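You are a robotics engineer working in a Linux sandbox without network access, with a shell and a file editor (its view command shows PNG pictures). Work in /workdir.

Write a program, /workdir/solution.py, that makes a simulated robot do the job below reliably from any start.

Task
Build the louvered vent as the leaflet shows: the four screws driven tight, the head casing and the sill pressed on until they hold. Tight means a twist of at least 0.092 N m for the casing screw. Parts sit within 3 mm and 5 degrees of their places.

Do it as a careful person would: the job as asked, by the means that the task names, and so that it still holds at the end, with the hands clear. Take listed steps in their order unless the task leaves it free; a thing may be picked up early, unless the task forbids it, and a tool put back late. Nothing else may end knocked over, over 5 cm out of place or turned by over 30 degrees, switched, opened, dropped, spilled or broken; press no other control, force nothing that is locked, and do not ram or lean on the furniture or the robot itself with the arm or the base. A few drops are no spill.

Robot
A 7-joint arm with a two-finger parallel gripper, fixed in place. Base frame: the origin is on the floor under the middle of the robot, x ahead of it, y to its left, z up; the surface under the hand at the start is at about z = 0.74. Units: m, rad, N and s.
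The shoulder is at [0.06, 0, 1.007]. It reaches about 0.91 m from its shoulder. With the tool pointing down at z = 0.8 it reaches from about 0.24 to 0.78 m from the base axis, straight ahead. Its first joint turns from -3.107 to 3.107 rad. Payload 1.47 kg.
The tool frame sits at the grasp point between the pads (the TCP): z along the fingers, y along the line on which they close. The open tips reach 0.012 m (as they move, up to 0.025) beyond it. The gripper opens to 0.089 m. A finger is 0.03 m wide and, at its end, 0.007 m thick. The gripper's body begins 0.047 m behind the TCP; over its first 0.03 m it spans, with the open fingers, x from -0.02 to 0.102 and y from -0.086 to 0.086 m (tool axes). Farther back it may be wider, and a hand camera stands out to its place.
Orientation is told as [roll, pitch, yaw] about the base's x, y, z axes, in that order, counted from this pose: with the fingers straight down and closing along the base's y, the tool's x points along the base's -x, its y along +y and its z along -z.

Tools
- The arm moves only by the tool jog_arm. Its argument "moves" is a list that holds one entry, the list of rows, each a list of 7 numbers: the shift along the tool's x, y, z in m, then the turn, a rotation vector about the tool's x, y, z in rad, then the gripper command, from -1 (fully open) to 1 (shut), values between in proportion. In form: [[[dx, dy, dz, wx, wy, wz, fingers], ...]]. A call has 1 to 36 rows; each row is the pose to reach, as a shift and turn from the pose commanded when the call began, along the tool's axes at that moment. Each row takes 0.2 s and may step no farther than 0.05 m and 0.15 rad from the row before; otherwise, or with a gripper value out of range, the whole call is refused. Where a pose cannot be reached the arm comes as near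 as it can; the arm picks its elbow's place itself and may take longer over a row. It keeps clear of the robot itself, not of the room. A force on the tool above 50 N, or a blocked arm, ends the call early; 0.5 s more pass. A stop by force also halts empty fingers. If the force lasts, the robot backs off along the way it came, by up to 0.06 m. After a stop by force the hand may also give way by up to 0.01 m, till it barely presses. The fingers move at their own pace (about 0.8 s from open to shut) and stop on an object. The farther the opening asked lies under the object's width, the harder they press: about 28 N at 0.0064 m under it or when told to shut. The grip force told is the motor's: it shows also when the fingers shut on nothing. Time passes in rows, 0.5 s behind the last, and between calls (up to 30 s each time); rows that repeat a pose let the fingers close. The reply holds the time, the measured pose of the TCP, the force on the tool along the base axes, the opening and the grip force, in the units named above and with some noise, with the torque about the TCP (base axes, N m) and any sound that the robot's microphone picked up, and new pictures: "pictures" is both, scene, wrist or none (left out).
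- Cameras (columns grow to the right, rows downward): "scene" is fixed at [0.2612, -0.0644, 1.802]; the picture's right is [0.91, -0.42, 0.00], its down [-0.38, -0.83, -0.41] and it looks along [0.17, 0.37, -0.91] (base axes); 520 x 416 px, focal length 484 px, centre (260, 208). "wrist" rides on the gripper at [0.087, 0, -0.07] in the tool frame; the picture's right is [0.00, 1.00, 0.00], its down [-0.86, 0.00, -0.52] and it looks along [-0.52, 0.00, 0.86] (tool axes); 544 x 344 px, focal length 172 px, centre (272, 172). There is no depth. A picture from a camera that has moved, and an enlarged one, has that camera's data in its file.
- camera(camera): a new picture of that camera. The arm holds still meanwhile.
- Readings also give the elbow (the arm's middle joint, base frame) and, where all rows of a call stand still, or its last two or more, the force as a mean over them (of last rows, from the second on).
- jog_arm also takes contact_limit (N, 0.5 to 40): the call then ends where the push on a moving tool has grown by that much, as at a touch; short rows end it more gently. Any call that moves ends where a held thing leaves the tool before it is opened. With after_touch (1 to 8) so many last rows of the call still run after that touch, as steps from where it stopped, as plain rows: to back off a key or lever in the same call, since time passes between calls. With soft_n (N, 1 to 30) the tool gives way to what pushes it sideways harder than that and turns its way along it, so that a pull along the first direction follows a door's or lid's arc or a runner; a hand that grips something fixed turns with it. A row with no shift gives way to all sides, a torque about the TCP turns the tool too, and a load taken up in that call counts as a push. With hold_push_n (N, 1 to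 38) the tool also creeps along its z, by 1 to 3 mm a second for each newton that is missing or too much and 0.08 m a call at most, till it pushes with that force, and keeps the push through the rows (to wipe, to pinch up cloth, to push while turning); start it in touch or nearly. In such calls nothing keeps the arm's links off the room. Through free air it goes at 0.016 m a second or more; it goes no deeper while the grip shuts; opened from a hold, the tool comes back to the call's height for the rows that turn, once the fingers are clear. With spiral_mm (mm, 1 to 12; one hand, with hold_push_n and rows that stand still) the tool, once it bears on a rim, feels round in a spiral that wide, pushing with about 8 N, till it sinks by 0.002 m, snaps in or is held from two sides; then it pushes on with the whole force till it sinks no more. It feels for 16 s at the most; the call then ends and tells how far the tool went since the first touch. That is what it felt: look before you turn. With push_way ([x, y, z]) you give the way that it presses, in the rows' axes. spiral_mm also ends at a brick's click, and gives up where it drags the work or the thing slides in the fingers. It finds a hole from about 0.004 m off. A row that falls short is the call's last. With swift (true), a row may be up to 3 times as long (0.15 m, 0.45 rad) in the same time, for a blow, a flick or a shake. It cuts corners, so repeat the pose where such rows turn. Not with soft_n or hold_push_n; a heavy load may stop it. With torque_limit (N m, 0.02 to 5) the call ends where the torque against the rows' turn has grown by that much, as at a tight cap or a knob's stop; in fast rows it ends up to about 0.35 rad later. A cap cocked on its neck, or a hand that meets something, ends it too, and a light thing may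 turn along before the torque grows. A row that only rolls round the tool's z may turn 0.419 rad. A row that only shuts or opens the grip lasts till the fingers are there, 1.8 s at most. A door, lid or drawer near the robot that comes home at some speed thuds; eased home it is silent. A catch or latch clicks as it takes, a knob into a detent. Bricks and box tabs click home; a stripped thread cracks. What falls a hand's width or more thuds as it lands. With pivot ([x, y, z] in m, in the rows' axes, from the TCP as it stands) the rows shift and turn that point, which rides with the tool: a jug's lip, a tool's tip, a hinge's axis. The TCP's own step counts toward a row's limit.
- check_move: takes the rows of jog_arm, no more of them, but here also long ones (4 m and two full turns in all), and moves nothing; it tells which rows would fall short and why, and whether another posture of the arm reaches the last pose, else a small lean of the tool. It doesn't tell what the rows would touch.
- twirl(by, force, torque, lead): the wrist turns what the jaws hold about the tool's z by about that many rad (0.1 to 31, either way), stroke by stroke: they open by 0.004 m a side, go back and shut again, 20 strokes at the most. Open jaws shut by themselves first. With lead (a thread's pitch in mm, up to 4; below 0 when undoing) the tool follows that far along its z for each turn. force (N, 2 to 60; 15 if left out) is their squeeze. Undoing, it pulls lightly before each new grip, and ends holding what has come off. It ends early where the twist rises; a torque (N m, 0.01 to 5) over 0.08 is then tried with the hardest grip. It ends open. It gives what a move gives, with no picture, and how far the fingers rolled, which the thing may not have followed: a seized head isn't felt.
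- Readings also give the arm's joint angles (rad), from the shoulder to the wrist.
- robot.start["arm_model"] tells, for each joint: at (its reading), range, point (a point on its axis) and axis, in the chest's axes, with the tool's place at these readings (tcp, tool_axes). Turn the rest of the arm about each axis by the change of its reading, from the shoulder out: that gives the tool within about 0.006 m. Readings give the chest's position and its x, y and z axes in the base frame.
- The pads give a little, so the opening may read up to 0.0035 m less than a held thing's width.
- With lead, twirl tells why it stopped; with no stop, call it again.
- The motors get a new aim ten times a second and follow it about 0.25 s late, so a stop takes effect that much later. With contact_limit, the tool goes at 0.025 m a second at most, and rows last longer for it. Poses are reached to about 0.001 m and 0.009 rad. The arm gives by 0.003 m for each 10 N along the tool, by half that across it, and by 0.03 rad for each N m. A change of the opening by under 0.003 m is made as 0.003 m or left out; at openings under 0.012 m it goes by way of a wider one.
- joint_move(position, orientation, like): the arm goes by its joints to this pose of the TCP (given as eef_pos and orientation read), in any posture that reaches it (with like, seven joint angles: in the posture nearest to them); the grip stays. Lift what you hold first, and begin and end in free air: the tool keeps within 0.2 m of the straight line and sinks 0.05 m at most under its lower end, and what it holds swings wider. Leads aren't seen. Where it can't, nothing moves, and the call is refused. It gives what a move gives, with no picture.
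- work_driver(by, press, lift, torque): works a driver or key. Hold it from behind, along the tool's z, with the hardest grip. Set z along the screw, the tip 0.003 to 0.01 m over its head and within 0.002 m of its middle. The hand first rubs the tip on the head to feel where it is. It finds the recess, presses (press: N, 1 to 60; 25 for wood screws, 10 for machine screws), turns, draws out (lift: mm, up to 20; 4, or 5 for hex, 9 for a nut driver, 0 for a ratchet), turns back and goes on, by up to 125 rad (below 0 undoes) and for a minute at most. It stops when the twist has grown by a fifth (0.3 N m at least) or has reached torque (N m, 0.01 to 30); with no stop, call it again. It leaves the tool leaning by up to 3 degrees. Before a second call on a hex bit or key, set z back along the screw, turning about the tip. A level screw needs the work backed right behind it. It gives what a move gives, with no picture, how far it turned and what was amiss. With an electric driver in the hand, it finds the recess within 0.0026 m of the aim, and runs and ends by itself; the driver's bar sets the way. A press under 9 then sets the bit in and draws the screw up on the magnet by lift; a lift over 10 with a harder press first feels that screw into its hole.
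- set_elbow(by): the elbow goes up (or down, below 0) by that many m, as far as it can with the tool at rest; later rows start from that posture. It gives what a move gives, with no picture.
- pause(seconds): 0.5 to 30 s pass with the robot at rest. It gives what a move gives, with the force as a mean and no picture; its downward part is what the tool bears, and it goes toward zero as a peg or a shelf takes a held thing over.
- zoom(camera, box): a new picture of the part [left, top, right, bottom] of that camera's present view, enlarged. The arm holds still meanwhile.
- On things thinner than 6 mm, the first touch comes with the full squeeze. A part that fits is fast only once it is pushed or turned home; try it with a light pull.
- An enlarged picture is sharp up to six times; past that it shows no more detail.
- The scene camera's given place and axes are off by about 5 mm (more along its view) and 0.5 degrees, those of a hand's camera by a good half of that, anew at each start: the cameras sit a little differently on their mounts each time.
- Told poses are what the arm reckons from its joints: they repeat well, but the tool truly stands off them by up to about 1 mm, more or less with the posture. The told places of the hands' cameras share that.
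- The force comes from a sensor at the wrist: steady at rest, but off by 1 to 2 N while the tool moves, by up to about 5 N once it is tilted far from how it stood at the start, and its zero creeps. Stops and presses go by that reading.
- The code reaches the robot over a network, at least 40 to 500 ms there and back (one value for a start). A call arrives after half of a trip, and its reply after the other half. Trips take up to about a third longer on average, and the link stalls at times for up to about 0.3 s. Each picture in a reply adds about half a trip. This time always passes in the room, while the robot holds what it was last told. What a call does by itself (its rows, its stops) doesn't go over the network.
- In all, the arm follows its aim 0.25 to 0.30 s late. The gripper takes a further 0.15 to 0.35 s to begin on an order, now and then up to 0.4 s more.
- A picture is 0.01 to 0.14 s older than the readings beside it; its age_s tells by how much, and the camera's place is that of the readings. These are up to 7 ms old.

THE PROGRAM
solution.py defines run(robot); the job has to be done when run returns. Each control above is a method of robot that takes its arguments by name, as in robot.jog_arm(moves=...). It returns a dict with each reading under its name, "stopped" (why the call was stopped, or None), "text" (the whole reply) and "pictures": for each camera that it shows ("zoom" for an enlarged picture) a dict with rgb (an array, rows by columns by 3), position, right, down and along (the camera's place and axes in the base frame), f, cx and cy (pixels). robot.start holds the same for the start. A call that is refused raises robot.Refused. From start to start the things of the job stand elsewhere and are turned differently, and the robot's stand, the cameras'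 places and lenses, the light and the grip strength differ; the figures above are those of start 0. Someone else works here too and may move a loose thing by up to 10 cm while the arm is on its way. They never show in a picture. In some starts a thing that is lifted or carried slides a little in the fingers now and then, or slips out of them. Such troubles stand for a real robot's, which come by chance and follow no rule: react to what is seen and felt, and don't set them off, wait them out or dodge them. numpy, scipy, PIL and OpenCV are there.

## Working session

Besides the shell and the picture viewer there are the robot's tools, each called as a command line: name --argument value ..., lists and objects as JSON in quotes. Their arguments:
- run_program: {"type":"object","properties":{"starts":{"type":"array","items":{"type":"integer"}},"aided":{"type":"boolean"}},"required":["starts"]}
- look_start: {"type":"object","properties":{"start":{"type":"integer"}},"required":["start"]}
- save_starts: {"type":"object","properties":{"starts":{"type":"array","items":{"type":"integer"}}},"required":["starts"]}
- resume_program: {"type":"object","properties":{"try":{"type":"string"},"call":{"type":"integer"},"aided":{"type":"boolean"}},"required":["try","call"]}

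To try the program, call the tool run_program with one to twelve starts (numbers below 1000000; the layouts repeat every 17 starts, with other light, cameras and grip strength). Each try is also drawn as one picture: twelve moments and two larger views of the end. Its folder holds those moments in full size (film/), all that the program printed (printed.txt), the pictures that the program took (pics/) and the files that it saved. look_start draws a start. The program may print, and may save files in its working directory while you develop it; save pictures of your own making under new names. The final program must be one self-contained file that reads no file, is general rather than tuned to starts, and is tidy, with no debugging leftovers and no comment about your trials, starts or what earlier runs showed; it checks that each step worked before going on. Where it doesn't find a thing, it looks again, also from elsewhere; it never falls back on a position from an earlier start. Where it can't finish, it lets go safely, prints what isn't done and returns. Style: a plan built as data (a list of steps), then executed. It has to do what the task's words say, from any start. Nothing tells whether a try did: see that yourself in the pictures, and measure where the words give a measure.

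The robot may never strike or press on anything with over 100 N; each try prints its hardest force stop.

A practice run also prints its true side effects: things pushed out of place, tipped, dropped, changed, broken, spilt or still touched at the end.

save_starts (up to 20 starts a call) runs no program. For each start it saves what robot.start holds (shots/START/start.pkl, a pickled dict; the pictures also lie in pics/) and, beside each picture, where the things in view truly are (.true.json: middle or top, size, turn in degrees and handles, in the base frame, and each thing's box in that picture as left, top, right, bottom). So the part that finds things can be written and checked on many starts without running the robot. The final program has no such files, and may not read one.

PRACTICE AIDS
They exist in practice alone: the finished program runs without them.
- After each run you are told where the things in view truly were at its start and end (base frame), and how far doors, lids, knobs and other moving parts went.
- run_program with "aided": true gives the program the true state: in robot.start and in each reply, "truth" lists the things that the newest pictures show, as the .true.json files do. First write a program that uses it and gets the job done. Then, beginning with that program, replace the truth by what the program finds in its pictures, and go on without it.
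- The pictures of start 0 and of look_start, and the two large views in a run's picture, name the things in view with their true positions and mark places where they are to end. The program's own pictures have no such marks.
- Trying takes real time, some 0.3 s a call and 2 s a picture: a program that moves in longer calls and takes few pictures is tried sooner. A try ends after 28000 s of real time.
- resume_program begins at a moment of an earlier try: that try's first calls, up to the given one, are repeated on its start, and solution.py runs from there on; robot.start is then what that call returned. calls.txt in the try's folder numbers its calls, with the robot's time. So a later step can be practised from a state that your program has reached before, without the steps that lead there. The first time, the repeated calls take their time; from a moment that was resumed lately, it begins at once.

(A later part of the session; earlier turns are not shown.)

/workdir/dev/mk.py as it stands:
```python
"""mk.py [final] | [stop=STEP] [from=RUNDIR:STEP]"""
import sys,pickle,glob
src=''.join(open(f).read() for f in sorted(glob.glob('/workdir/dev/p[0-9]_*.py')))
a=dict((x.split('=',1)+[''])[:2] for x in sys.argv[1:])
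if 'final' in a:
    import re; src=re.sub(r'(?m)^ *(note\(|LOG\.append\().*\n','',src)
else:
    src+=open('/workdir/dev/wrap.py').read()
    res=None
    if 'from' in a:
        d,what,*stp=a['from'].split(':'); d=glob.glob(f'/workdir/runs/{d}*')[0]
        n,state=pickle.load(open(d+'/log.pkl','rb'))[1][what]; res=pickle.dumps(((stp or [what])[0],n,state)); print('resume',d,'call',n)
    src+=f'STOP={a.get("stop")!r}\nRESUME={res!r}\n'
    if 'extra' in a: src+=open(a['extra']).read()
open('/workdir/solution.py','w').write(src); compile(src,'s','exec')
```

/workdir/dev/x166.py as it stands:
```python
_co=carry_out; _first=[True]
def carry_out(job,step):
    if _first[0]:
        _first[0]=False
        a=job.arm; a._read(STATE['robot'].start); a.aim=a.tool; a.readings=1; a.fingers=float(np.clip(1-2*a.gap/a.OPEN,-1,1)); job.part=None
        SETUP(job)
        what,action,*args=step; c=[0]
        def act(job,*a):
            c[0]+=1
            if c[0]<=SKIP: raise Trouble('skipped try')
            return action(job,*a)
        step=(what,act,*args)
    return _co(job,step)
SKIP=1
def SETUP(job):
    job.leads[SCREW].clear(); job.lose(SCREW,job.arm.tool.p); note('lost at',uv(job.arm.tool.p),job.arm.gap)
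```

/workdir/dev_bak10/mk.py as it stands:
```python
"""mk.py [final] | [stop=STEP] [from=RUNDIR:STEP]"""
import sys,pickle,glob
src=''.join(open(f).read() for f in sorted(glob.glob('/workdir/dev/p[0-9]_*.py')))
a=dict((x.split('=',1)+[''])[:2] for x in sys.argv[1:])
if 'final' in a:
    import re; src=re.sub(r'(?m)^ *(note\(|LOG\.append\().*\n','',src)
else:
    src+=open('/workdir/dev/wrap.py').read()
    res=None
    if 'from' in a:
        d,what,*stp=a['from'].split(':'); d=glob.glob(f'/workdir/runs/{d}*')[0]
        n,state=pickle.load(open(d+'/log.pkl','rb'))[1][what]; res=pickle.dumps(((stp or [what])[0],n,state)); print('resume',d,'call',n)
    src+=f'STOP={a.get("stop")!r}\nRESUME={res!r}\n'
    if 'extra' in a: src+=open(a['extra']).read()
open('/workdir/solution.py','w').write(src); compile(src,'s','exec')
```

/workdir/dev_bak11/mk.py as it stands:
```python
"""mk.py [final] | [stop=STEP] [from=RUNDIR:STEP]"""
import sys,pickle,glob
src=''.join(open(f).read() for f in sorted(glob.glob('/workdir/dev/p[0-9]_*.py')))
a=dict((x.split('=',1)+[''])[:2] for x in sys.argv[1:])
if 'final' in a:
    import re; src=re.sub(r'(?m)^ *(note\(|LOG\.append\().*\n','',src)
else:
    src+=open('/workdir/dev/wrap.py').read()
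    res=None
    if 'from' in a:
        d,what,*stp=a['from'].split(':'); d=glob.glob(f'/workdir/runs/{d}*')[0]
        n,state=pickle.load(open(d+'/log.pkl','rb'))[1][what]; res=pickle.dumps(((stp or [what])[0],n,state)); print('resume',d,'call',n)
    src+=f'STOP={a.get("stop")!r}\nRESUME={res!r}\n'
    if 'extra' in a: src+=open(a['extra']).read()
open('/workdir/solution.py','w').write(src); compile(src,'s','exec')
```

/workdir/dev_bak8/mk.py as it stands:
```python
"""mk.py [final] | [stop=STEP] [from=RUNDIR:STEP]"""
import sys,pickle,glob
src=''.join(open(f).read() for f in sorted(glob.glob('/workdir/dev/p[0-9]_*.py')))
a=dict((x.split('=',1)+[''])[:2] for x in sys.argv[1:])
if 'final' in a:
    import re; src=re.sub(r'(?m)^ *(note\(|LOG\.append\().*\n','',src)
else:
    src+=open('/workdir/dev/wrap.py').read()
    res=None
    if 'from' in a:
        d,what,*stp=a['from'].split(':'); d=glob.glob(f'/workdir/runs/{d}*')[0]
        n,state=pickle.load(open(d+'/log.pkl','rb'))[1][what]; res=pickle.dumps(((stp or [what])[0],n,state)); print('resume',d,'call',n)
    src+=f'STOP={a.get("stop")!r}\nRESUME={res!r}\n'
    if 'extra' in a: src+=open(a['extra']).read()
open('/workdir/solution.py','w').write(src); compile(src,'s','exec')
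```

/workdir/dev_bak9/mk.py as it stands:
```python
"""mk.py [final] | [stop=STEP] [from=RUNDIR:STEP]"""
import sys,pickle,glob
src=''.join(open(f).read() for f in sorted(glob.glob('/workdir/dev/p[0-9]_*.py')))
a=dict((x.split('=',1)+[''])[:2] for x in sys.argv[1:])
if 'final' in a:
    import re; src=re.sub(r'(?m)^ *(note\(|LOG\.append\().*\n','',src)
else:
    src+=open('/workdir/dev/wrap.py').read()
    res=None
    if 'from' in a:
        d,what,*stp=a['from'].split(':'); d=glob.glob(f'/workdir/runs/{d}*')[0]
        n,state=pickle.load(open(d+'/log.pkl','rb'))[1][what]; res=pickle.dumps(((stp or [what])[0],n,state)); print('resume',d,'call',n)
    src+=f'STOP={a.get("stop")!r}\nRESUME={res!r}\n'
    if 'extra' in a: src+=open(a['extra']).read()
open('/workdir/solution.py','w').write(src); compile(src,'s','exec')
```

```bash
cd /workdir/dev; sed -n 270,560p p5_job.py
```

```text
            self.fetch_bar(part, pose)
            spot = self.astray[part]
        raise Trouble(f"the {part.name} does not come to lie on its foot")

    def ground_in_front(self, part, pose, u=0):
        """Look at the table in front of the frame, as it will be once a part has been taken up."""
        front = self.frame @ (STATIONS[0] + u * X)
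        self.look_down(front, 0.33)
        self.note_ground(self.eye.look(front, Ground.SPAN), front, part, pose)
        return self.ground

    def fetch_bar(self, part, pose):
        """Take a bar however it lies and lay it in front of the frame. A toppled one is tipped toward its foot."""
        level = Pose(pose @ part.middle, axes_from(Z - pose.x * pose.x[2], pose.x))
        quarters = round(np.arctan2(-pose.z @ level.y, pose.z @ level.z) / (np.pi / 2))
        squared = Pose(R=turn(X * quarters * np.pi / 2)) @ Pose(-part.middle)
        tipped = Pose(R=turn(X * -np.sign(quarters) * TIPPING)) @ squared
        tipped -= (tipped @ part.corners)[:, 2].min() * Z
        held, top = level @ squared, part.half[2 - quarters % 2]
        gap, here, front = np.hypot(part.width, part.height) + 0.012, self.ground, self.ground_in_front(part, pose)
        beds = [(abs(u) + abs(v + 0.19) + abs(np.sin(yaw)) / 5, self.frame @ Pose.flat(u, v, 0, yaw) @ tipped)
                for u in (0, 0.04, -0.04) for v in np.linspace(-0.25, -0.13, 5) for yaw in np.arange(12) * np.pi / 6]
        beds = [(cost, bed) for cost, bed in beds
                if front.bears(bed @ part.bulk) and min(self.room_for(bed @ part.bulk, 0.02, ["table"])) > 0]

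        def bed_for(grip):
            return best_of(beds, lambda bed: self.merit(bed @ held.inv() @ grip, 2 * top + 0.01, ["table"]))

        def merit(grip):
            self.ground = here
            worth = self.untried(grip) and self.room_to_take(grip, gap)
            self.ground = front
            return worth if worth > 0 and bed_for(grip) else -1.0

        depths = (6 * MM, top) if quarters else (2 * top - 2 * MM, top, 6 * MM)
        options = [(abs(x) + 0.2 * rank, level @ grasp((x, 0, top - depth), side, 0, part.width))
                   for x in (0, 0.035, -0.035, 0.06, -0.06) for side in (0, np.pi) for rank, depth in enumerate(depths)]
        grip = best_of(options, merit)
        bed, self.ground = grip and bed_for(grip), here
        if grip is None:
            return self.drag_bar(part, pose)
        self.tried.append(grip)
        self.arm.set_gap(gap)
        with self.room.having("stray", pose, part.box):
            self.travel(grip - 0.04 * grip.z)
        self.feel(grip, 3)
        unloaded = self.arm.force
        if not self.shut_on(part, self.arm.tool.inv() @ held, gap / 2, gap / 2 - 0.01):
            self.rise(0.04)
            raise Trouble(f"the fingers missed the {part.name}")
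        self.draw_out(unloaded)
        self.source = bed, front
        self.put_back()
        self.tried.clear()

    def take_bar(self, part, places):
        """Take a casing or the sill; one that leaves the fingers no room is first slid aside."""
        for _ in range(4):
            pose = self.find_bar(part, places)
            choice = self.bar_grip(part, pose, places)
            if choice:
                self.pinch_bar(part, pose, *choice)
                return self.rise(0.06)
            self.slide_bar(part, pose, places)
        raise Trouble(f"the {part.name} does not come to lie where it can be taken")

    def slide_bar(self, part, pose, places):
        """Pinch a bar wherever the fingers have room, and slide it over the table to where it can be taken."""
        gap, body = part.width + 7 * MM, pose @ part.grid(6 * MM)
        options = [(abs(share) + 60 * high, pose @ grasp((share * part.length, 0, high), side, 0, part.width))
                   for share in np.linspace(-0.45, 0.45, 11) for side in (0, np.pi)
                   for high in np.linspace(BARS[part].depth, part.height - 2.5 * MM, 5)]
        grip = best_of(options, lambda grip: self.untried(grip) and self.merit(grip, gap, ["table"], 2 * MM))
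        if grip is None:
            return self.drag_bar(part, pose)
        least = np.minimum(self.room_for(body, 0), 0) - 2 * MM

        def merit(shift):
            for share in np.linspace(0.2, 1, 5):
                if (np.any(self.room_for(body + share * shift, 0) < least)
                        or self.merit(grip + share * shift, gap, ["table"]) <= 0):
                    return -1.0
            return self.stays_up(part, pose + shift) * (1.0 if self.bar_grip(part, pose + shift, places) else 0.1)

        options = [(far + abs(np.cos(swing)) / 50, far * heading(pose.yaw + swing))
                   for swing in np.arange(8) * np.pi / 4 for far in (0.015, 0.03, 0.06)]
        shift = self.choose(options, f"shift the {part.name}", merit)
        note("   SLIDE", self.frame.R.T @ shift * 1000, pose.local(grip.p) * 1000, merit(shift))
        self.pinch_bar(part, pose, grip, gap)
        self.feel(self.arm.aim + shift, 5)
        self.leads[part].insert(0, self.on_table(self.arm.tool @ self.hold.p))
        self.let_go(gap)
        self.rise(0.045)

    def stays_up(self, part, pose):
        """Whether the table bears a bar well round its middle."""
        return self.ground.bears(pose @ (part.middle + np.array(ring(1, 4)) * (0.03, 0.012, 0)))

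    def drag_bar(self, part, pose):
        """Slide a bar that leaves the fingers no room anywhere to where it lies more freely."""
        middle, normal = pose @ part.middle, max(*pose.R.T[1:], *-pose.R.T[1:], key=lambda axis: axis[2])
        top = middle + normal * np.max((pose @ part.corners - middle) @ normal)
        sides = middle + np.outer((-1, 1), (part.width / 2 + 8 * MM) * heading(pose.yaw + np.pi / 2))

        def freedom(shift):
            room = [min(self.room_for(sides + shift + share * part.length * pose.x, 0, ["table"])) / (6 * MM)
                    for share in np.linspace(-0.45, 0.45, 7)]
            return self.stays_up(part, pose + shift) * np.clip(room, 0.1, 1).mean()

        shifts = [(0, top, sign * far * heading(pose.yaw + swing)) for sign in (1, -1)
                  for far, swing in ((0.015, np.pi / 2), (0.025, np.pi / 2), (0.06, 0))]
        self.drag(part, pose, normal, shifts, freedom)

    def pinch_bar(self, part, pose, grip, gap):
        pose, grip = self.approach(part, pose, grip, gap)
        self.glide(grip + 0.035 * Z)
        if self.feel(grip) > 3 * MM or not self.shut_on(part, self.arm.tool.inv() @ pose, part.width, 3 * MM):
            self.tried.append(grip)
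            self.rise(0.05)
            raise Trouble(f"the fingers missed the {part.name}")
        self.hold.p[1] = 0
        self.leads[part].pop(0)
        self.astray.pop(part, None)

    def onto_pegs(self, goal):
        """Lower the held part toward a pose of the tool, feeling round for its pegs. Tells whether it is on them."""
        unloaded = self.arm.force[2]
        short = self.feel(goal - 2 * MM * Z, step=2.5 * MM) - 2 * MM
        while short > 2.5 * MM and self.arm.force[2] < unloaded + 7:
            self.arm.move(self.arm.aim - 1.5 * MM * Z)
            self.check_hold()
            short = self.arm.tool.p[2] - goal.p[2]
        if 2.5 * MM < short < PEG_HEIGHT + 2.5 * MM:
            self.arm.bear_down(10, 3, spiral_mm=4)
            self.check_hold()
            short = self.arm.tool.p[2] - goal.p[2]
            note("   SPIRAL", short * 1000, self.frame.R.T @ (self.arm.tool.p - goal.p) * 1000)
        return short <= BARS[self.part].rides or self.arm.heard("snap")

    def seat(self, places):
        """Set the held part onto its pegs, in one of the poses that are right for it, and let go."""
        part = self.part
        place = self.best_seat(part, self.hold, places)
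        if place is None:
            raise Trouble(f"no way to set down the {part.name}")
        self.travel(place @ self.hold.inv() + 0.04 * Z)
        self.arm.sounds.clear()
        for attempt, along in enumerate((0, 0, 4, -4)):
            if attempt == 1:
                outward = unit((place.p - self.frame.p) * (1, 1, 0))
                self.gauge(place + PEG_HEIGHT * Z + 7 * MM * place.x + 3 * MM * outward)
            goal = place @ self.hold.inv() + along * MM * place.x
            self.glide(goal + (15 * MM if attempt else PEG_HEIGHT + SLIDE) * Z)
            if self.onto_pegs(goal):
                self.let_go(part.width + 0.012)
                return self.arm.ease_off(0.045)
            self.arm.ease_off(0.02)
        self.rise(0.03)
        raise Trouble(f"the {part.name} does not go onto its pegs")

    # ---- slats

    def slot_pose(self, slot):
        return self.rack @ Pose((0, RACK_SLOTS[slot], SLAT_FOOT))

    def slat_pose(self, groove, depth):
        """The pose of a slat whose lower edge is a depth into a groove."""
        mouth = Pose((GROOVE_MOUTHS[groove], 0, FRAME_HEIGHT), axes_from(-DOWN_GROOVE, Y))
        return self.frame @ (mouth + depth * DOWN_GROOVE)

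    def room_to_insert(self, grip, groove, depth):
        worth = 1.0
        for way in (depth, -0.045):
            if worth > 0:
                goal = self.slat_pose(groove, way) @ grip.held
                worth = min(worth, self.merit(goal, grip.width + 6 * MM, ["litter"], 2 * MM))
        return worth

    def target_for(self, grip):
        """The first empty groove to which a slat can be brought in a grip, and how deep; None if there is none."""
        targets = [(groove, depth) for groove in self.grooves for depth in (24 * MM, 18 * MM)]
        return next((target for target in targets if self.room_to_insert(grip, *target) > 0.3), None)

    def grip_slat(self, pose, grip):
        """Shut the fingers on a slat, from a little way off."""
        goal = pose @ grip.hand
        if self.feel(goal) < 4 * MM:
            hold = self.arm.tool.inv() @ goal @ grip.held.inv()
            if self.shut_on(SLAT, hold, 0.975 * grip.width, 0.075 * grip.width + 2 * MM):
                self.hold.p[1] -= (self.hold @ SLAT.middle)[1]
                return True
        return False

    def take_slat(self):
        slot, groove = self.slots[0], self.grooves[0]
        self.target = groove, 24 * MM if 0 < groove < 8 else 18 * MM

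        def merit(option):
            pose, grip = option
            worth = min(self.merit(pose @ grip.hand, grip.gap, [f"slat {slot}"], 1.5 * MM),
                        self.room_to_insert(grip, *self.target))
            return worth > 0 and worth * self.nearness(pose @ grip.hand, self.slat_pose(*self.target) @ grip.hand)

        options = [(grip.cost, (self.slot_pose(slot) @ flip, grip))
                   for grip in usual_grips() for flip in SLAT.flips[:2]]
        pose, grip = self.choose(options, "take a slat", merit)
        self.arm.set_gap(grip.gap)
        self.travel(pose @ grip.hand + 0.045 * Z)
        self.glide(pose @ grip.hand + 0.03 * Z)
        taken = self.grip_slat(pose, grip)
        self.room.drop(f"slat {self.slots.pop(0)}")
        self.rise(0.082)
        if not taken:
            self.astray[SLAT] = self.on_table(pose.p)
            raise Trouble("the fingers missed the slat")

    def retrieve_slat(self):
        """Find a slat that went astray and take it up, unless it sits in a pair of grooves."""
        slots = {slot: self.slot_pose(slot) for slot in range(9) if slot not in self.slots}
        grooves = [self.slat_pose(groove, depth) for groove in self.grooves for depth in (0.03, GROOVE_LENGTH)]
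        for _ in range(4):
            found = self.find_astray(SLAT, self.astray[SLAT], ("slat", "frame's louver"), [*slots.values(), *grooves])
            for slot, pose in slots.items():
                if np.all(np.abs(pose.local(found @ SLAT.bulk) - SLAT.middle) < SLAT.half + 0.01) and self.tries % 3:
                    self.slots.insert(0, slot)
                    return self.take_slat()
            for groove in self.grooves:
                spread = np.abs(self.slat_pose(groove, 0).local(found @ SLAT.bulk))
                if np.all(spread < (0.069, 0.0065, 0.07)) and self.tries % 3:
                    self.unpushed = groove
                    return None
            if len(self.tried) < 2 and self.take_stray_slat(found):
                return None
            self.tried.clear()
            self.drag_slat(found if found.y[2] > 0 else found @ SLAT.flips[1])
        raise Trouble("the slat does not come to lie where it can be taken")

    def take_stray_slat(self, found):
        """Take a slat as it lies, if possible so that it can be put in at once. Tells whether there was a way."""
        def merit(option):
            pose, grip = option
            worth = self.untried(pose @ grip.hand) and self.room_to_take(pose @ grip.hand, grip.gap)
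            return worth > 0 and worth * (1 if self.target_for(grip) else 0.4)

        options = [(grip.cost / 2, (found @ flip, grip)) for grip in odd_grips() for flip in SLAT.flips]
        with self.room.having("stray", found, SLAT.box):
            choice = best_of(options, merit)
            if choice is None:
                return False
            pose, grip = choice
            self.target, goal = self.target_for(grip), pose @ grip.hand
            note("   GRIP", grip.cost, grip.gap, self.frame.R.T @ goal.z, grip.hand.p * 1000, self.target)
            self.arm.set_gap(grip.gap)
            self.travel(goal - 0.04 * goal.z)
        unloaded = self.arm.force
        self.tried.append(goal)
        if not self.grip_slat(pose, grip):
            self.glide(goal - 0.04 * goal.z)
            raise Trouble("the fingers missed the slat")
        self.draw_out(unloaded)
        self.tried.clear()
        return True

    def drag_slat(self, pose):
        """Slide a slat to where it lies more freely."""
        sides = pose @ (np.array([(x, 0, z) for x in range(-50, 51, 25) for z in (-9, 67)]) * MM)

        def freedom(shift):
            return np.mean([np.clip(min(self.room_for(side[None] + shift, 0, ["table"])) / 0.01, 0.1, 1)
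                            for side in sides])

        shifts = [(0.1 * (0.3 - back), pose @ (SLAT.middle + SLAT.half * (Y - back * way)), far * pose.R @ way)
                  for way, far, back in product((X, -X, Z, -Z), (0.03, 0.055, 0.085), (0, 0.3))]
        self.drag(SLAT, pose, pose.y, shifts, freedom)

    def lay_slat_aside(self):
        """Lay the held slat flat on the rack, or across the slats in it, with an edge standing out for a new grip."""
        across = len(self.slots) > 4
        bed = RACK_SLOTS[self.slots] if across else np.delete(RACK_SLOTS, self.slots)
        level, rim = (SLAT_FOOT + SLAT.height, 0.04) if across else (RACK_HEIGHT, 0.055)
        options = []
        for side, quarter, flip, share in product((1, -1), (1, 3), SLAT.flips[:2], (0, 0.3, 0.5, 0.7, 1)):
            middle = self.rack @ (side * rim * (share == 0), bed.mean(), level)
            flat = Pose(R=turn(Z * (self.rack.yaw + quarter * np.pi / 2))) @ SLAT_LYING @ flip
            pose = Pose(R=turn(share * turn_between((flat @ self.hold.inv()).z, -Z))) @ flat
            pose += middle - (pose @ SLAT.corners)[:, 2].min() * Z
            options.append((share - np.linalg.norm(middle - self.frame.p), pose))
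        gap = self.grip_gap + 0.012
        pose = self.choose(options, "lay the slat down",
                           lambda pose: self.merit(pose @ self.hold.inv() + 3 * MM * Z, gap, ["litter"], 2 * MM))
        self.lay_down(pose, gap)
```

```bash
cd /workdir/dev; sed -n 560,815p p5_job.py
```

```text
        self.lay_down(pose, gap)
        self.astray[SLAT] = self.on_table(pose @ SLAT.middle)

    def insert_slat(self):
        """Feel the held slat into its grooves. Each miss may turn it in the fingers, so only a few are risked."""
        groove, depth = self.target
        self.travel(self.slat_pose(groove, -0.045) @ self.hold.inv())
        for offset in GROOVE_PROBES + self.groove_shift * Y:
            hand = Pose(offset) @ self.hold.inv()
            self.glide(self.slat_pose(groove, -SLIDE) @ hand)
            if self.feel(self.slat_pose(groove, depth) @ hand) < min(9 * MM, depth - 0.012):
                if SLAT not in self.astray:
                    self.groove_shift = np.clip(offset[1], -1.1 * MM, 1.9 * MM)
                by_edges, self.unpushed = self.grip_gap > 0.03, groove
                self.let_go(self.grip_gap + 6 * MM)
                return self.glide(self.arm.aim - 0.035 * (self.arm.aim.z if by_edges else self.frame.R @ DOWN_GROOVE))
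        self.glide(self.slat_pose(groove, -0.045) @ hand)
        self.target = None
        raise Trouble("the slat does not go into its grooves")

    def push_slat(self, groove, offset):
        """Push a slat down its grooves with shut fingers. Tells how far short of home it ended."""
        home = self.slat_pose(groove, GROOVE_LENGTH)
        options = []
        for (rank, lean), roll in product(enumerate(np.array([20, -20, 30, -30, 40, -40]) * DEG), (23, 35)):
            side = np.sign(lean)
            hand = grasp((offset, 0, SLAT.height), (lean < 0) * np.pi, lean, 0, -side * CORNER, -side * roll * DEG)
            options.append((0.05 * rank + (roll - 23) / 40, home @ hand))
        goal = self.choose(options, "push the slat",
                           lambda pose: min(self.merit(pose + out * home.z, MM, ["frame"]) for out in (0, 0.055)))
        self.arm.set_gap(0)
        self.travel(goal + 0.055 * home.z)
        short = self.feel(goal - 5 * MM * home.z, 6) - 5 * MM
        self.glide(goal + 0.055 * home.z)
        return short

    def fit_slat(self):
        if self.unpushed is None and self.part is not SLAT:
            if SLAT in self.astray:
                self.retrieve_slat()
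            else:
                self.take_slat()
        if self.part is SLAT and self.target is None:
            self.lay_slat_aside()
            self.retrieve_slat()
        if self.part is SLAT:
            if self.target is None:
                raise Trouble("the slat cannot be put in as it is held")
            self.insert_slat()
        groove = self.unpushed
        shorts = [self.push_slat(groove, 0)]
        if shorts[0] > 3 * MM:
            shorts = [self.push_slat(groove, offset) for offset in (0.035, -0.035, 0)]
        self.unpushed, home = None, self.slat_pose(groove, GROOVE_LENGTH)
        if np.abs(shorts).max() > 3 * MM:
            self.astray[SLAT] = self.on_table(home @ SLAT.middle)
            raise Trouble("the slat is not home in its grooves")
        self.astray.pop(SLAT, None)
        self.grooves.remove(groove)
        self.room.put(f"frame's louver {groove}", home, SLAT.box)

    # ---- casings

    def upside_down(self):
        """Whether the held casing shows the holes for its pegs."""
        holes = self.arm.tool @ self.hold @ PEG_HOLES
        view = self.eye.look(holes, 0.02)
        return any(view.hole(hole, 6.3 * MM, 8 * MM) is not None for hole in holes[view.shows(holes)])

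    def turn_over(self):
        """Lay the held casing along an edge of the empty rack, and roll it off that edge with a finger."""
        self.ground = None
        self.look_down(self.rack.p, 0.4)
        ground = Ground(self.eye.look(self.rack.p, 0.26), self.rack.p, (), 0.26)

        def push_for(bed):
            return grasp(bed.p + 2 * MM * Z, (bed @ self.hold.inv()).yaw, 0, 0.07)

        def merit(option):
            bed, way = option
            landing = (bed + 0.07 * way - RACK_HEIGHT * Z) @ CASING.bulk
            if not ground.bears(landing + 0.03 * way) or self.room.clearance(landing, 0, ["table", "litter"]) < 0.01:
                return -1.0
            return min(self.merit(tool, 0.07, ["rack", "litter"])
                       for tool in (bed @ self.hold.inv(), push_for(bed) + 0.1 * way))

        options = []
        for quarter, about, along in product(range(4), (1, -1), (0, 0.04, -0.04)):
            edge = self.rack @ Pose(RACK_HEIGHT * Z, turn(Z * quarter * np.pi / 2))
            bed = edge @ Pose.flat(RACK_HALF[quarter % 2] - 0.018, along, 0, about * np.pi / 2)
            options.append((0.3 * (quarter % 2) + 5 * abs(along), (bed, edge.x)))
        bed, way = self.choose(options, "turn the side casing over", merit)
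        self.travel(bed @ self.hold.inv() + SLIDE * Z)
        self.feel(bed @ self.hold.inv() - 3 * MM * Z, 2.5, 2 * MM)
        self.lose(CASING, bed.p + 0.07 * way)
        self.let_go(0.07)
        self.feel(push_for(bed))
        self.feel(push_for(bed) + 0.1 * way, 6)
        self.rise(0.04)

    def fit_casing(self, v):
        places = [self.frame @ Pose.flat(0, v * MM, FRAME_HEIGHT, yaw) for yaw in (0, np.pi)]
        if self.part is not CASING:
            self.take_bar(CASING, places)
        if self.tries and self.upside_down():
            self.turn_over()
            raise Trouble("the side casing lay upside down")
        self.seat(places)
        self.room.put(f"frame's casing {v}", self.frame, (-144, 144, v - 16, v + 16, 50, 63))

    def check_casing(self, v):
        """Measure a casing's two screw holes, which have to lie over the frame's."""
        for screw in np.flatnonzero(SCREW_HOLES[:, 1] * v > 0):
            place = self.frame @ (SCREW_HOLES[screw] + CASING.height * Z)
            self.look_down(place, 0.2, slant=0.15 * (self.tries % 4))
            view = self.eye.look(place)
            pixel = view.hole(place, 5.4 * MM, 4 * MM)
            if pixel is None or np.linalg.norm(view.at_height(pixel, place[2]) - place) > 3 * MM:
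                raise Trouble("the casing's hole is not over the frame's")
            self.holes[screw] = view.at_height(pixel, place[2])

    # ---- screws

    @staticmethod
    def screw_grip(pose):
        """The grip on a screw's head that leaves its shank free."""
        return grasp(pose.p, pose.yaw, SCREW_LEAN, SCREW.width, -CORNER)

    def pinch_screw(self, pose, grip, gap, leeway, skew=0.0):
        """Take a screw off the table. The jaws turn one that lies askew between them."""
        note('   PINCH', gap, skew / DEG, np.degrees(np.arccos(-grip.z[2])))
        pose, grip = self.approach(SCREW, pose, grip, gap)
        self.glide(grip + 10 * MM * Z)
        short = self.feel(grip - 3 * MM * Z, 2, 2 * MM) - 3 * MM
        self.arm.move(self.arm.aim + MM * Z)
        hold = self.arm.tool.inv() @ (Pose(pose.p + short * Z, turn(Z * skew) @ pose.R))
        if short > 3.5 * MM or not self.shut_on(SCREW, hold, SCREW.width, leeway):
            self.tried.append(grip)
            self.rise(0.04)
            raise Trouble("the fingers missed the screw")
        self.hold.p[1] = 0
        self.leads[SCREW].pop(0)
        self.rise(0.01)

    def head_merit(self, pose, gap=0.02):
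        return self.untried(self.screw_grip(pose)) and self.merit(self.screw_grip(pose), gap, ["table"])

    def any_screw_grip(self, pose):
        """The best grip, opening and skew for taking a screw as it lies, or None."""
        options = []
        for skew, way, lean, slack in product((0, 25, -25), (0, 180), (0, 20, -20, 40, 48, 55), (11, 6)):
            across = abs(np.sin(skew * DEG))
            point, gap = pose @ (0.0115 * across * X), SCREW.width + slack * MM + 0.02 * across
            for edge in [-CORNER * np.sign(lean)] if lean else [0, -0.01, 0.01]:
                grip = grasp(point, pose.yaw + (skew + way) * DEG, lean * DEG, SCREW.width, edge)
                cost = 0.7 * across + abs(lean) / 250 + 5 * abs(edge) + 0.02 * (11 - slack)
                options.append((cost, (grip, gap, skew * DEG)))
        return best_of(options, lambda option: self.untried(option[0]) and self.merit(*option[:2], ["table"]))

    def take_screw(self):
        """Take a screw by its head; one that lies awkwardly is first shifted to where there is room."""
        self.put_back()
        if self.tries > 1 and SCREW in self.astray:
            self.clear_round(self.astray.pop(SCREW))
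        for _ in range(6):
            pose = self.find(SCREW)
            self.astray[SCREW] = pose.p
            for gap in (0.02, 0.015):
                if self.head_merit(pose, gap) > 0.3:
                    return self.pinch_screw(pose, self.screw_grip(pose), gap, 2.5 * MM)
            choice = self.any_screw_grip(pose)
            if choice is None:
                self.sweep_screw(pose)
            else:
                self.shift_screw(pose, *choice)
        raise Trouble("the screw does not come to lie where it can be taken")

    def clear_round(self, spot):
        """Carry the head casing and the sill to the front of the frame, if they hem in a screw at a spot."""
        for part in (HEAD, SILL):
            pose = self.find_at(part, spot)
            if pose and np.linalg.norm(pose @ part.bulk - spot, axis=1).min() < 0.06:
                self.fetch_bar(part, pose)
        self.leads[SCREW].insert(0, spot)

    def room_to_lie(self, pose):
        """The merit of a pose on the table for a screw."""
        if not self.ground.bears(pose @ (2 * SCREW.bulk)):
            return -1.0
        return min(self.ground.clearance(pose @ SCREW.bulk, 0.008),
                   self.room.clearance(pose @ SCREW.bulk, 0.008, ["table", "litter"])) / 0.015

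    def bed_for_screw(self, held, hold, gap):
        """A pose on the ground in view where a screw can be laid down and then be taken by its head, or None."""
        def merit(pose):
            worth = self.room_to_lie(pose)
            if worth > 0:
                worth = min(worth, self.merit(pose @ hold.inv(), gap, ["table"]))
            return min(worth, 2 * self.head_merit(pose) - 1.1) if worth > 0 else worth

        middle, options = self.on_table(self.ground.middle), []
        for dx, dy, yaw in product(*[np.linspace(-0.12, 0.12, 9)] * 2, np.arange(-6, 6) * np.pi / 6):
            pose = Pose.flat(*(middle + (dx, dy, 0)), held.yaw + yaw)
            options.append((3 * np.hypot(dx, dy) + abs(yaw) / 20, pose))
        return best_of(options, merit)

    def shift_screw(self, pose, grip, gap, skew):
        """Take a screw as it lies and lay it down better: close by, or else in front of the frame."""
        held, here = Pose(pose.p, turn(Z * skew) @ pose.R), self.ground
        bed = self.bed_for_screw(held, grip.inv() @ held, gap)
        if bed is None:
            self.ground_in_front(SCREW, pose, 0.1)
            bed = self.bed_for_screw(held, grip.inv() @ held, gap)
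        if bed is None:
            self.ground = here
            return self.sweep_screw(pose)
        there, self.ground = self.ground, here
        self.pinch_screw(pose, grip, gap, 6 * MM, skew)
        self.ground = there
        self.lay_down(bed, min(gap, self.grip_gap + 0.008))
        self.leads[SCREW].insert(0, bed.p)

    def sweeps(self, pose):
        """Ways to push a screw with an edge of the shut fingers.

        Each is (cost, (the tool's first pose, its shift, the screw's shift)); a glancing push moves the screw less.
        """
        tips, hand = upright(rectangle(-15, 15, -7, 7), finger_reach(0) / MM), hand_spheres(0)
        middle, body = self.on_table(pose @ SCREW.middle), pose @ SCREW.corners[::3]
        for swing, side, (tilt, roll), aside in product(range(24), range(4), SWEEP_TILTS, (0, 0.5, -0.5, 1, -1)):
            way = heading(self.frame.yaw + swing * 15 * DEG)
            left = np.cross(Z, way)
            R = turn((tilt * left + roll * way) * DEG) @ axes_from(-Z, turn(Z * side * np.pi / 2) @ way)
            corners = tips @ R.T
            half = np.ptp(corners @ left) / 2
            span = ((body - middle) @ left * np.sign(aside)).max() + half - 4 * MM
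            through = Pose(middle + aside * span * left - corners.mean(0) * (1, 1, 0) - corners[:, 2].min() * Z, R)
            backs = np.arange(-10, 60, 2) * MM
            spheres = through @ hand[hand[:, 2] > 0, :3] - backs[:, None, None] * way
            apart = (np.linalg.norm(spheres[:, :, None] - body, axis=-1) - hand[hand[:, 2] > 0, 3:]).min((1, 2))
            if apart.min() < -2 * MM:
                back = backs[apart < 2 * MM].max() + 2 * MM
                for far in (0.12, 0.08, 0.05, 0.03):
                    moved = far * way * (abs(aside) * span < half - 3 * MM)
                    cost = (tilt + abs(roll)) / 100 + 0.6 * abs(aside) + 0.3 * (side % 2 == 0) + 0.3 * (far < 0.04)
                    yield cost - 2 * moved @ unit(self.frame @ STATIONS[0] - middle), (
                        through - back * way, far * way, tuple(moved))

    def sweep_screw(self, pose):
        """Push a screw to where it can be taken, or at least to where it has more room."""
        @cache
        def prospect(moved):
            choice = self.any_screw_grip(pose + moved)
            if choice:
                return 0.7 + 0.3 * self.merit(*choice[:2], ["table"])
            return np.clip(10 * self.room.clearance((pose + moved) @ SCREW.bulk, 0, ["table", "litter"]), 0.2, 0.4)
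```

```bash
cd /workdir/dev; sed -i "s/; note('lost at',uv(job.arm.tool.p),job.arm.gap)//" x166.py; tail -3 x166.py; python3 mk.py "from=114_start166:stand screw 4" "stop=drive screw 1" extra=x166.py
```

```text
SKIP=1
def SETUP(job):
    job.leads[SCREW].clear(); job.lose(SCREW,job.arm.tool.p)
resume /workdir/runs/114_start166 call 395
```

resume_program --try "113_start166" --call 392

```text
start 166: the program ran to its end; ended at 1245 s after 524 calls; force stops 0; side effects: none; picture: runs/118_start166/film.png
truly, at the start (base frame, m): louver slat middle [0.055, 0.479, 0.774], turned 45.0 degrees; louver slat middle [0.075, 0.499, 0.774], turned 45.0 degrees; louver slat middle [0.095, 0.519, 0.774], turned 45.0 degrees; louver slat middle [0.115, 0.539, 0.774], turned 45.0 degrees; louver slat middle [0.134, 0.559, 0.774], turned 45.0 degrees; louver slat middle [0.154, 0.578, 0.774], turned 45.0 degrees; louver slat middle [0.174, 0.598, 0.774], turned 45.0 degrees; louver slat middle [0.194, 0.618, 0.774], turned 45.0 degrees; louver slat middle [0.214, 0.638, 0.774], turned 45.0 degrees; side casing middle [0.254, 0.204, 0.746], turned -48.0 degrees; side casing middle [0.3, 0.302, 0.746], turned -46.0 degrees; head casing middle [0.48, 0.165, 0.755], turned -45.0 degrees; dark sill middle [0.551, 0.045, 0.753], turned -39.0 degrees; casing screw middle [0.452, 0.055, 0.743], turned -36.0 degrees; casing screw middle [0.495, 0.087, 0.743], turned -98.0 degrees; electric cross screwdriver middle [0.629, 0.278, 0.899], turned -55.0 degrees
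truly, at the end (base frame, m): louver slat middle [0.313, 0.472, 0.767], turned -45.0 degrees; louver slat middle [0.471, 0.313, 0.767], turned -45.0 degrees; louver slat middle [0.451, 0.333, 0.767], turned -45.0 degrees; louver slat middle [0.432, 0.354, 0.767], turned -45.0 degrees; louver slat middle [0.412, 0.373, 0.767], turned -45.0 degrees; louver slat middle [0.392, 0.393, 0.767], turned -45.0 degrees; louver slat middle [0.372, 0.412, 0.767], turned -45.0 degrees; louver slat middle [0.352, 0.432, 0.767], turned -45.0 degrees; louver slat middle [0.332, 0.452, 0.767], turned -45.0 degrees; side casing middle [0.444, 0.445, 0.796], turned -45.0 degrees; side casing middle [0.339, 0.34, 0.796], turned 135.0 degrees; head casing middle [0.257, 0.26, 0.755], turned 44.0 degrees; dark sill middle [0.543, 0.054, 0.753], turned -38.0 degrees; casing screw middle [0.518, 0.371, 0.803], turned 109.0 degrees; casing screw middle [0.507, 0.177, 0.754], turned -42.0 degrees; casing screw middle [0.37, 0.519, 0.803], turned -13.0 degrees
truly, parts that move: way bar (green end pushed in: it drives in; red: o slides from -5 (shut) to 5 (open) mm: 5 at the start, 5 to 5 on the way, 5 at the end
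[395] stand screw 4: skipped try
[443] stand screw 4: no screw was found
[517] stand screw 4: no screw was found
[565] stand screw 4: no screw was found
[619] stand screw 4: no way to take or shift the screw
[713] stand screw 4: no screw was found
[761] stand screw 4: no screw was found
[807] stand screw 4: no screw was found
[864] stand screw 4: no screw was found
[917] stand screw 4: no screw was found
[919] Not done: stand screw 4, drive screw 1, drive screw 2, drive screw 3, drive screw 4, put the driver
```

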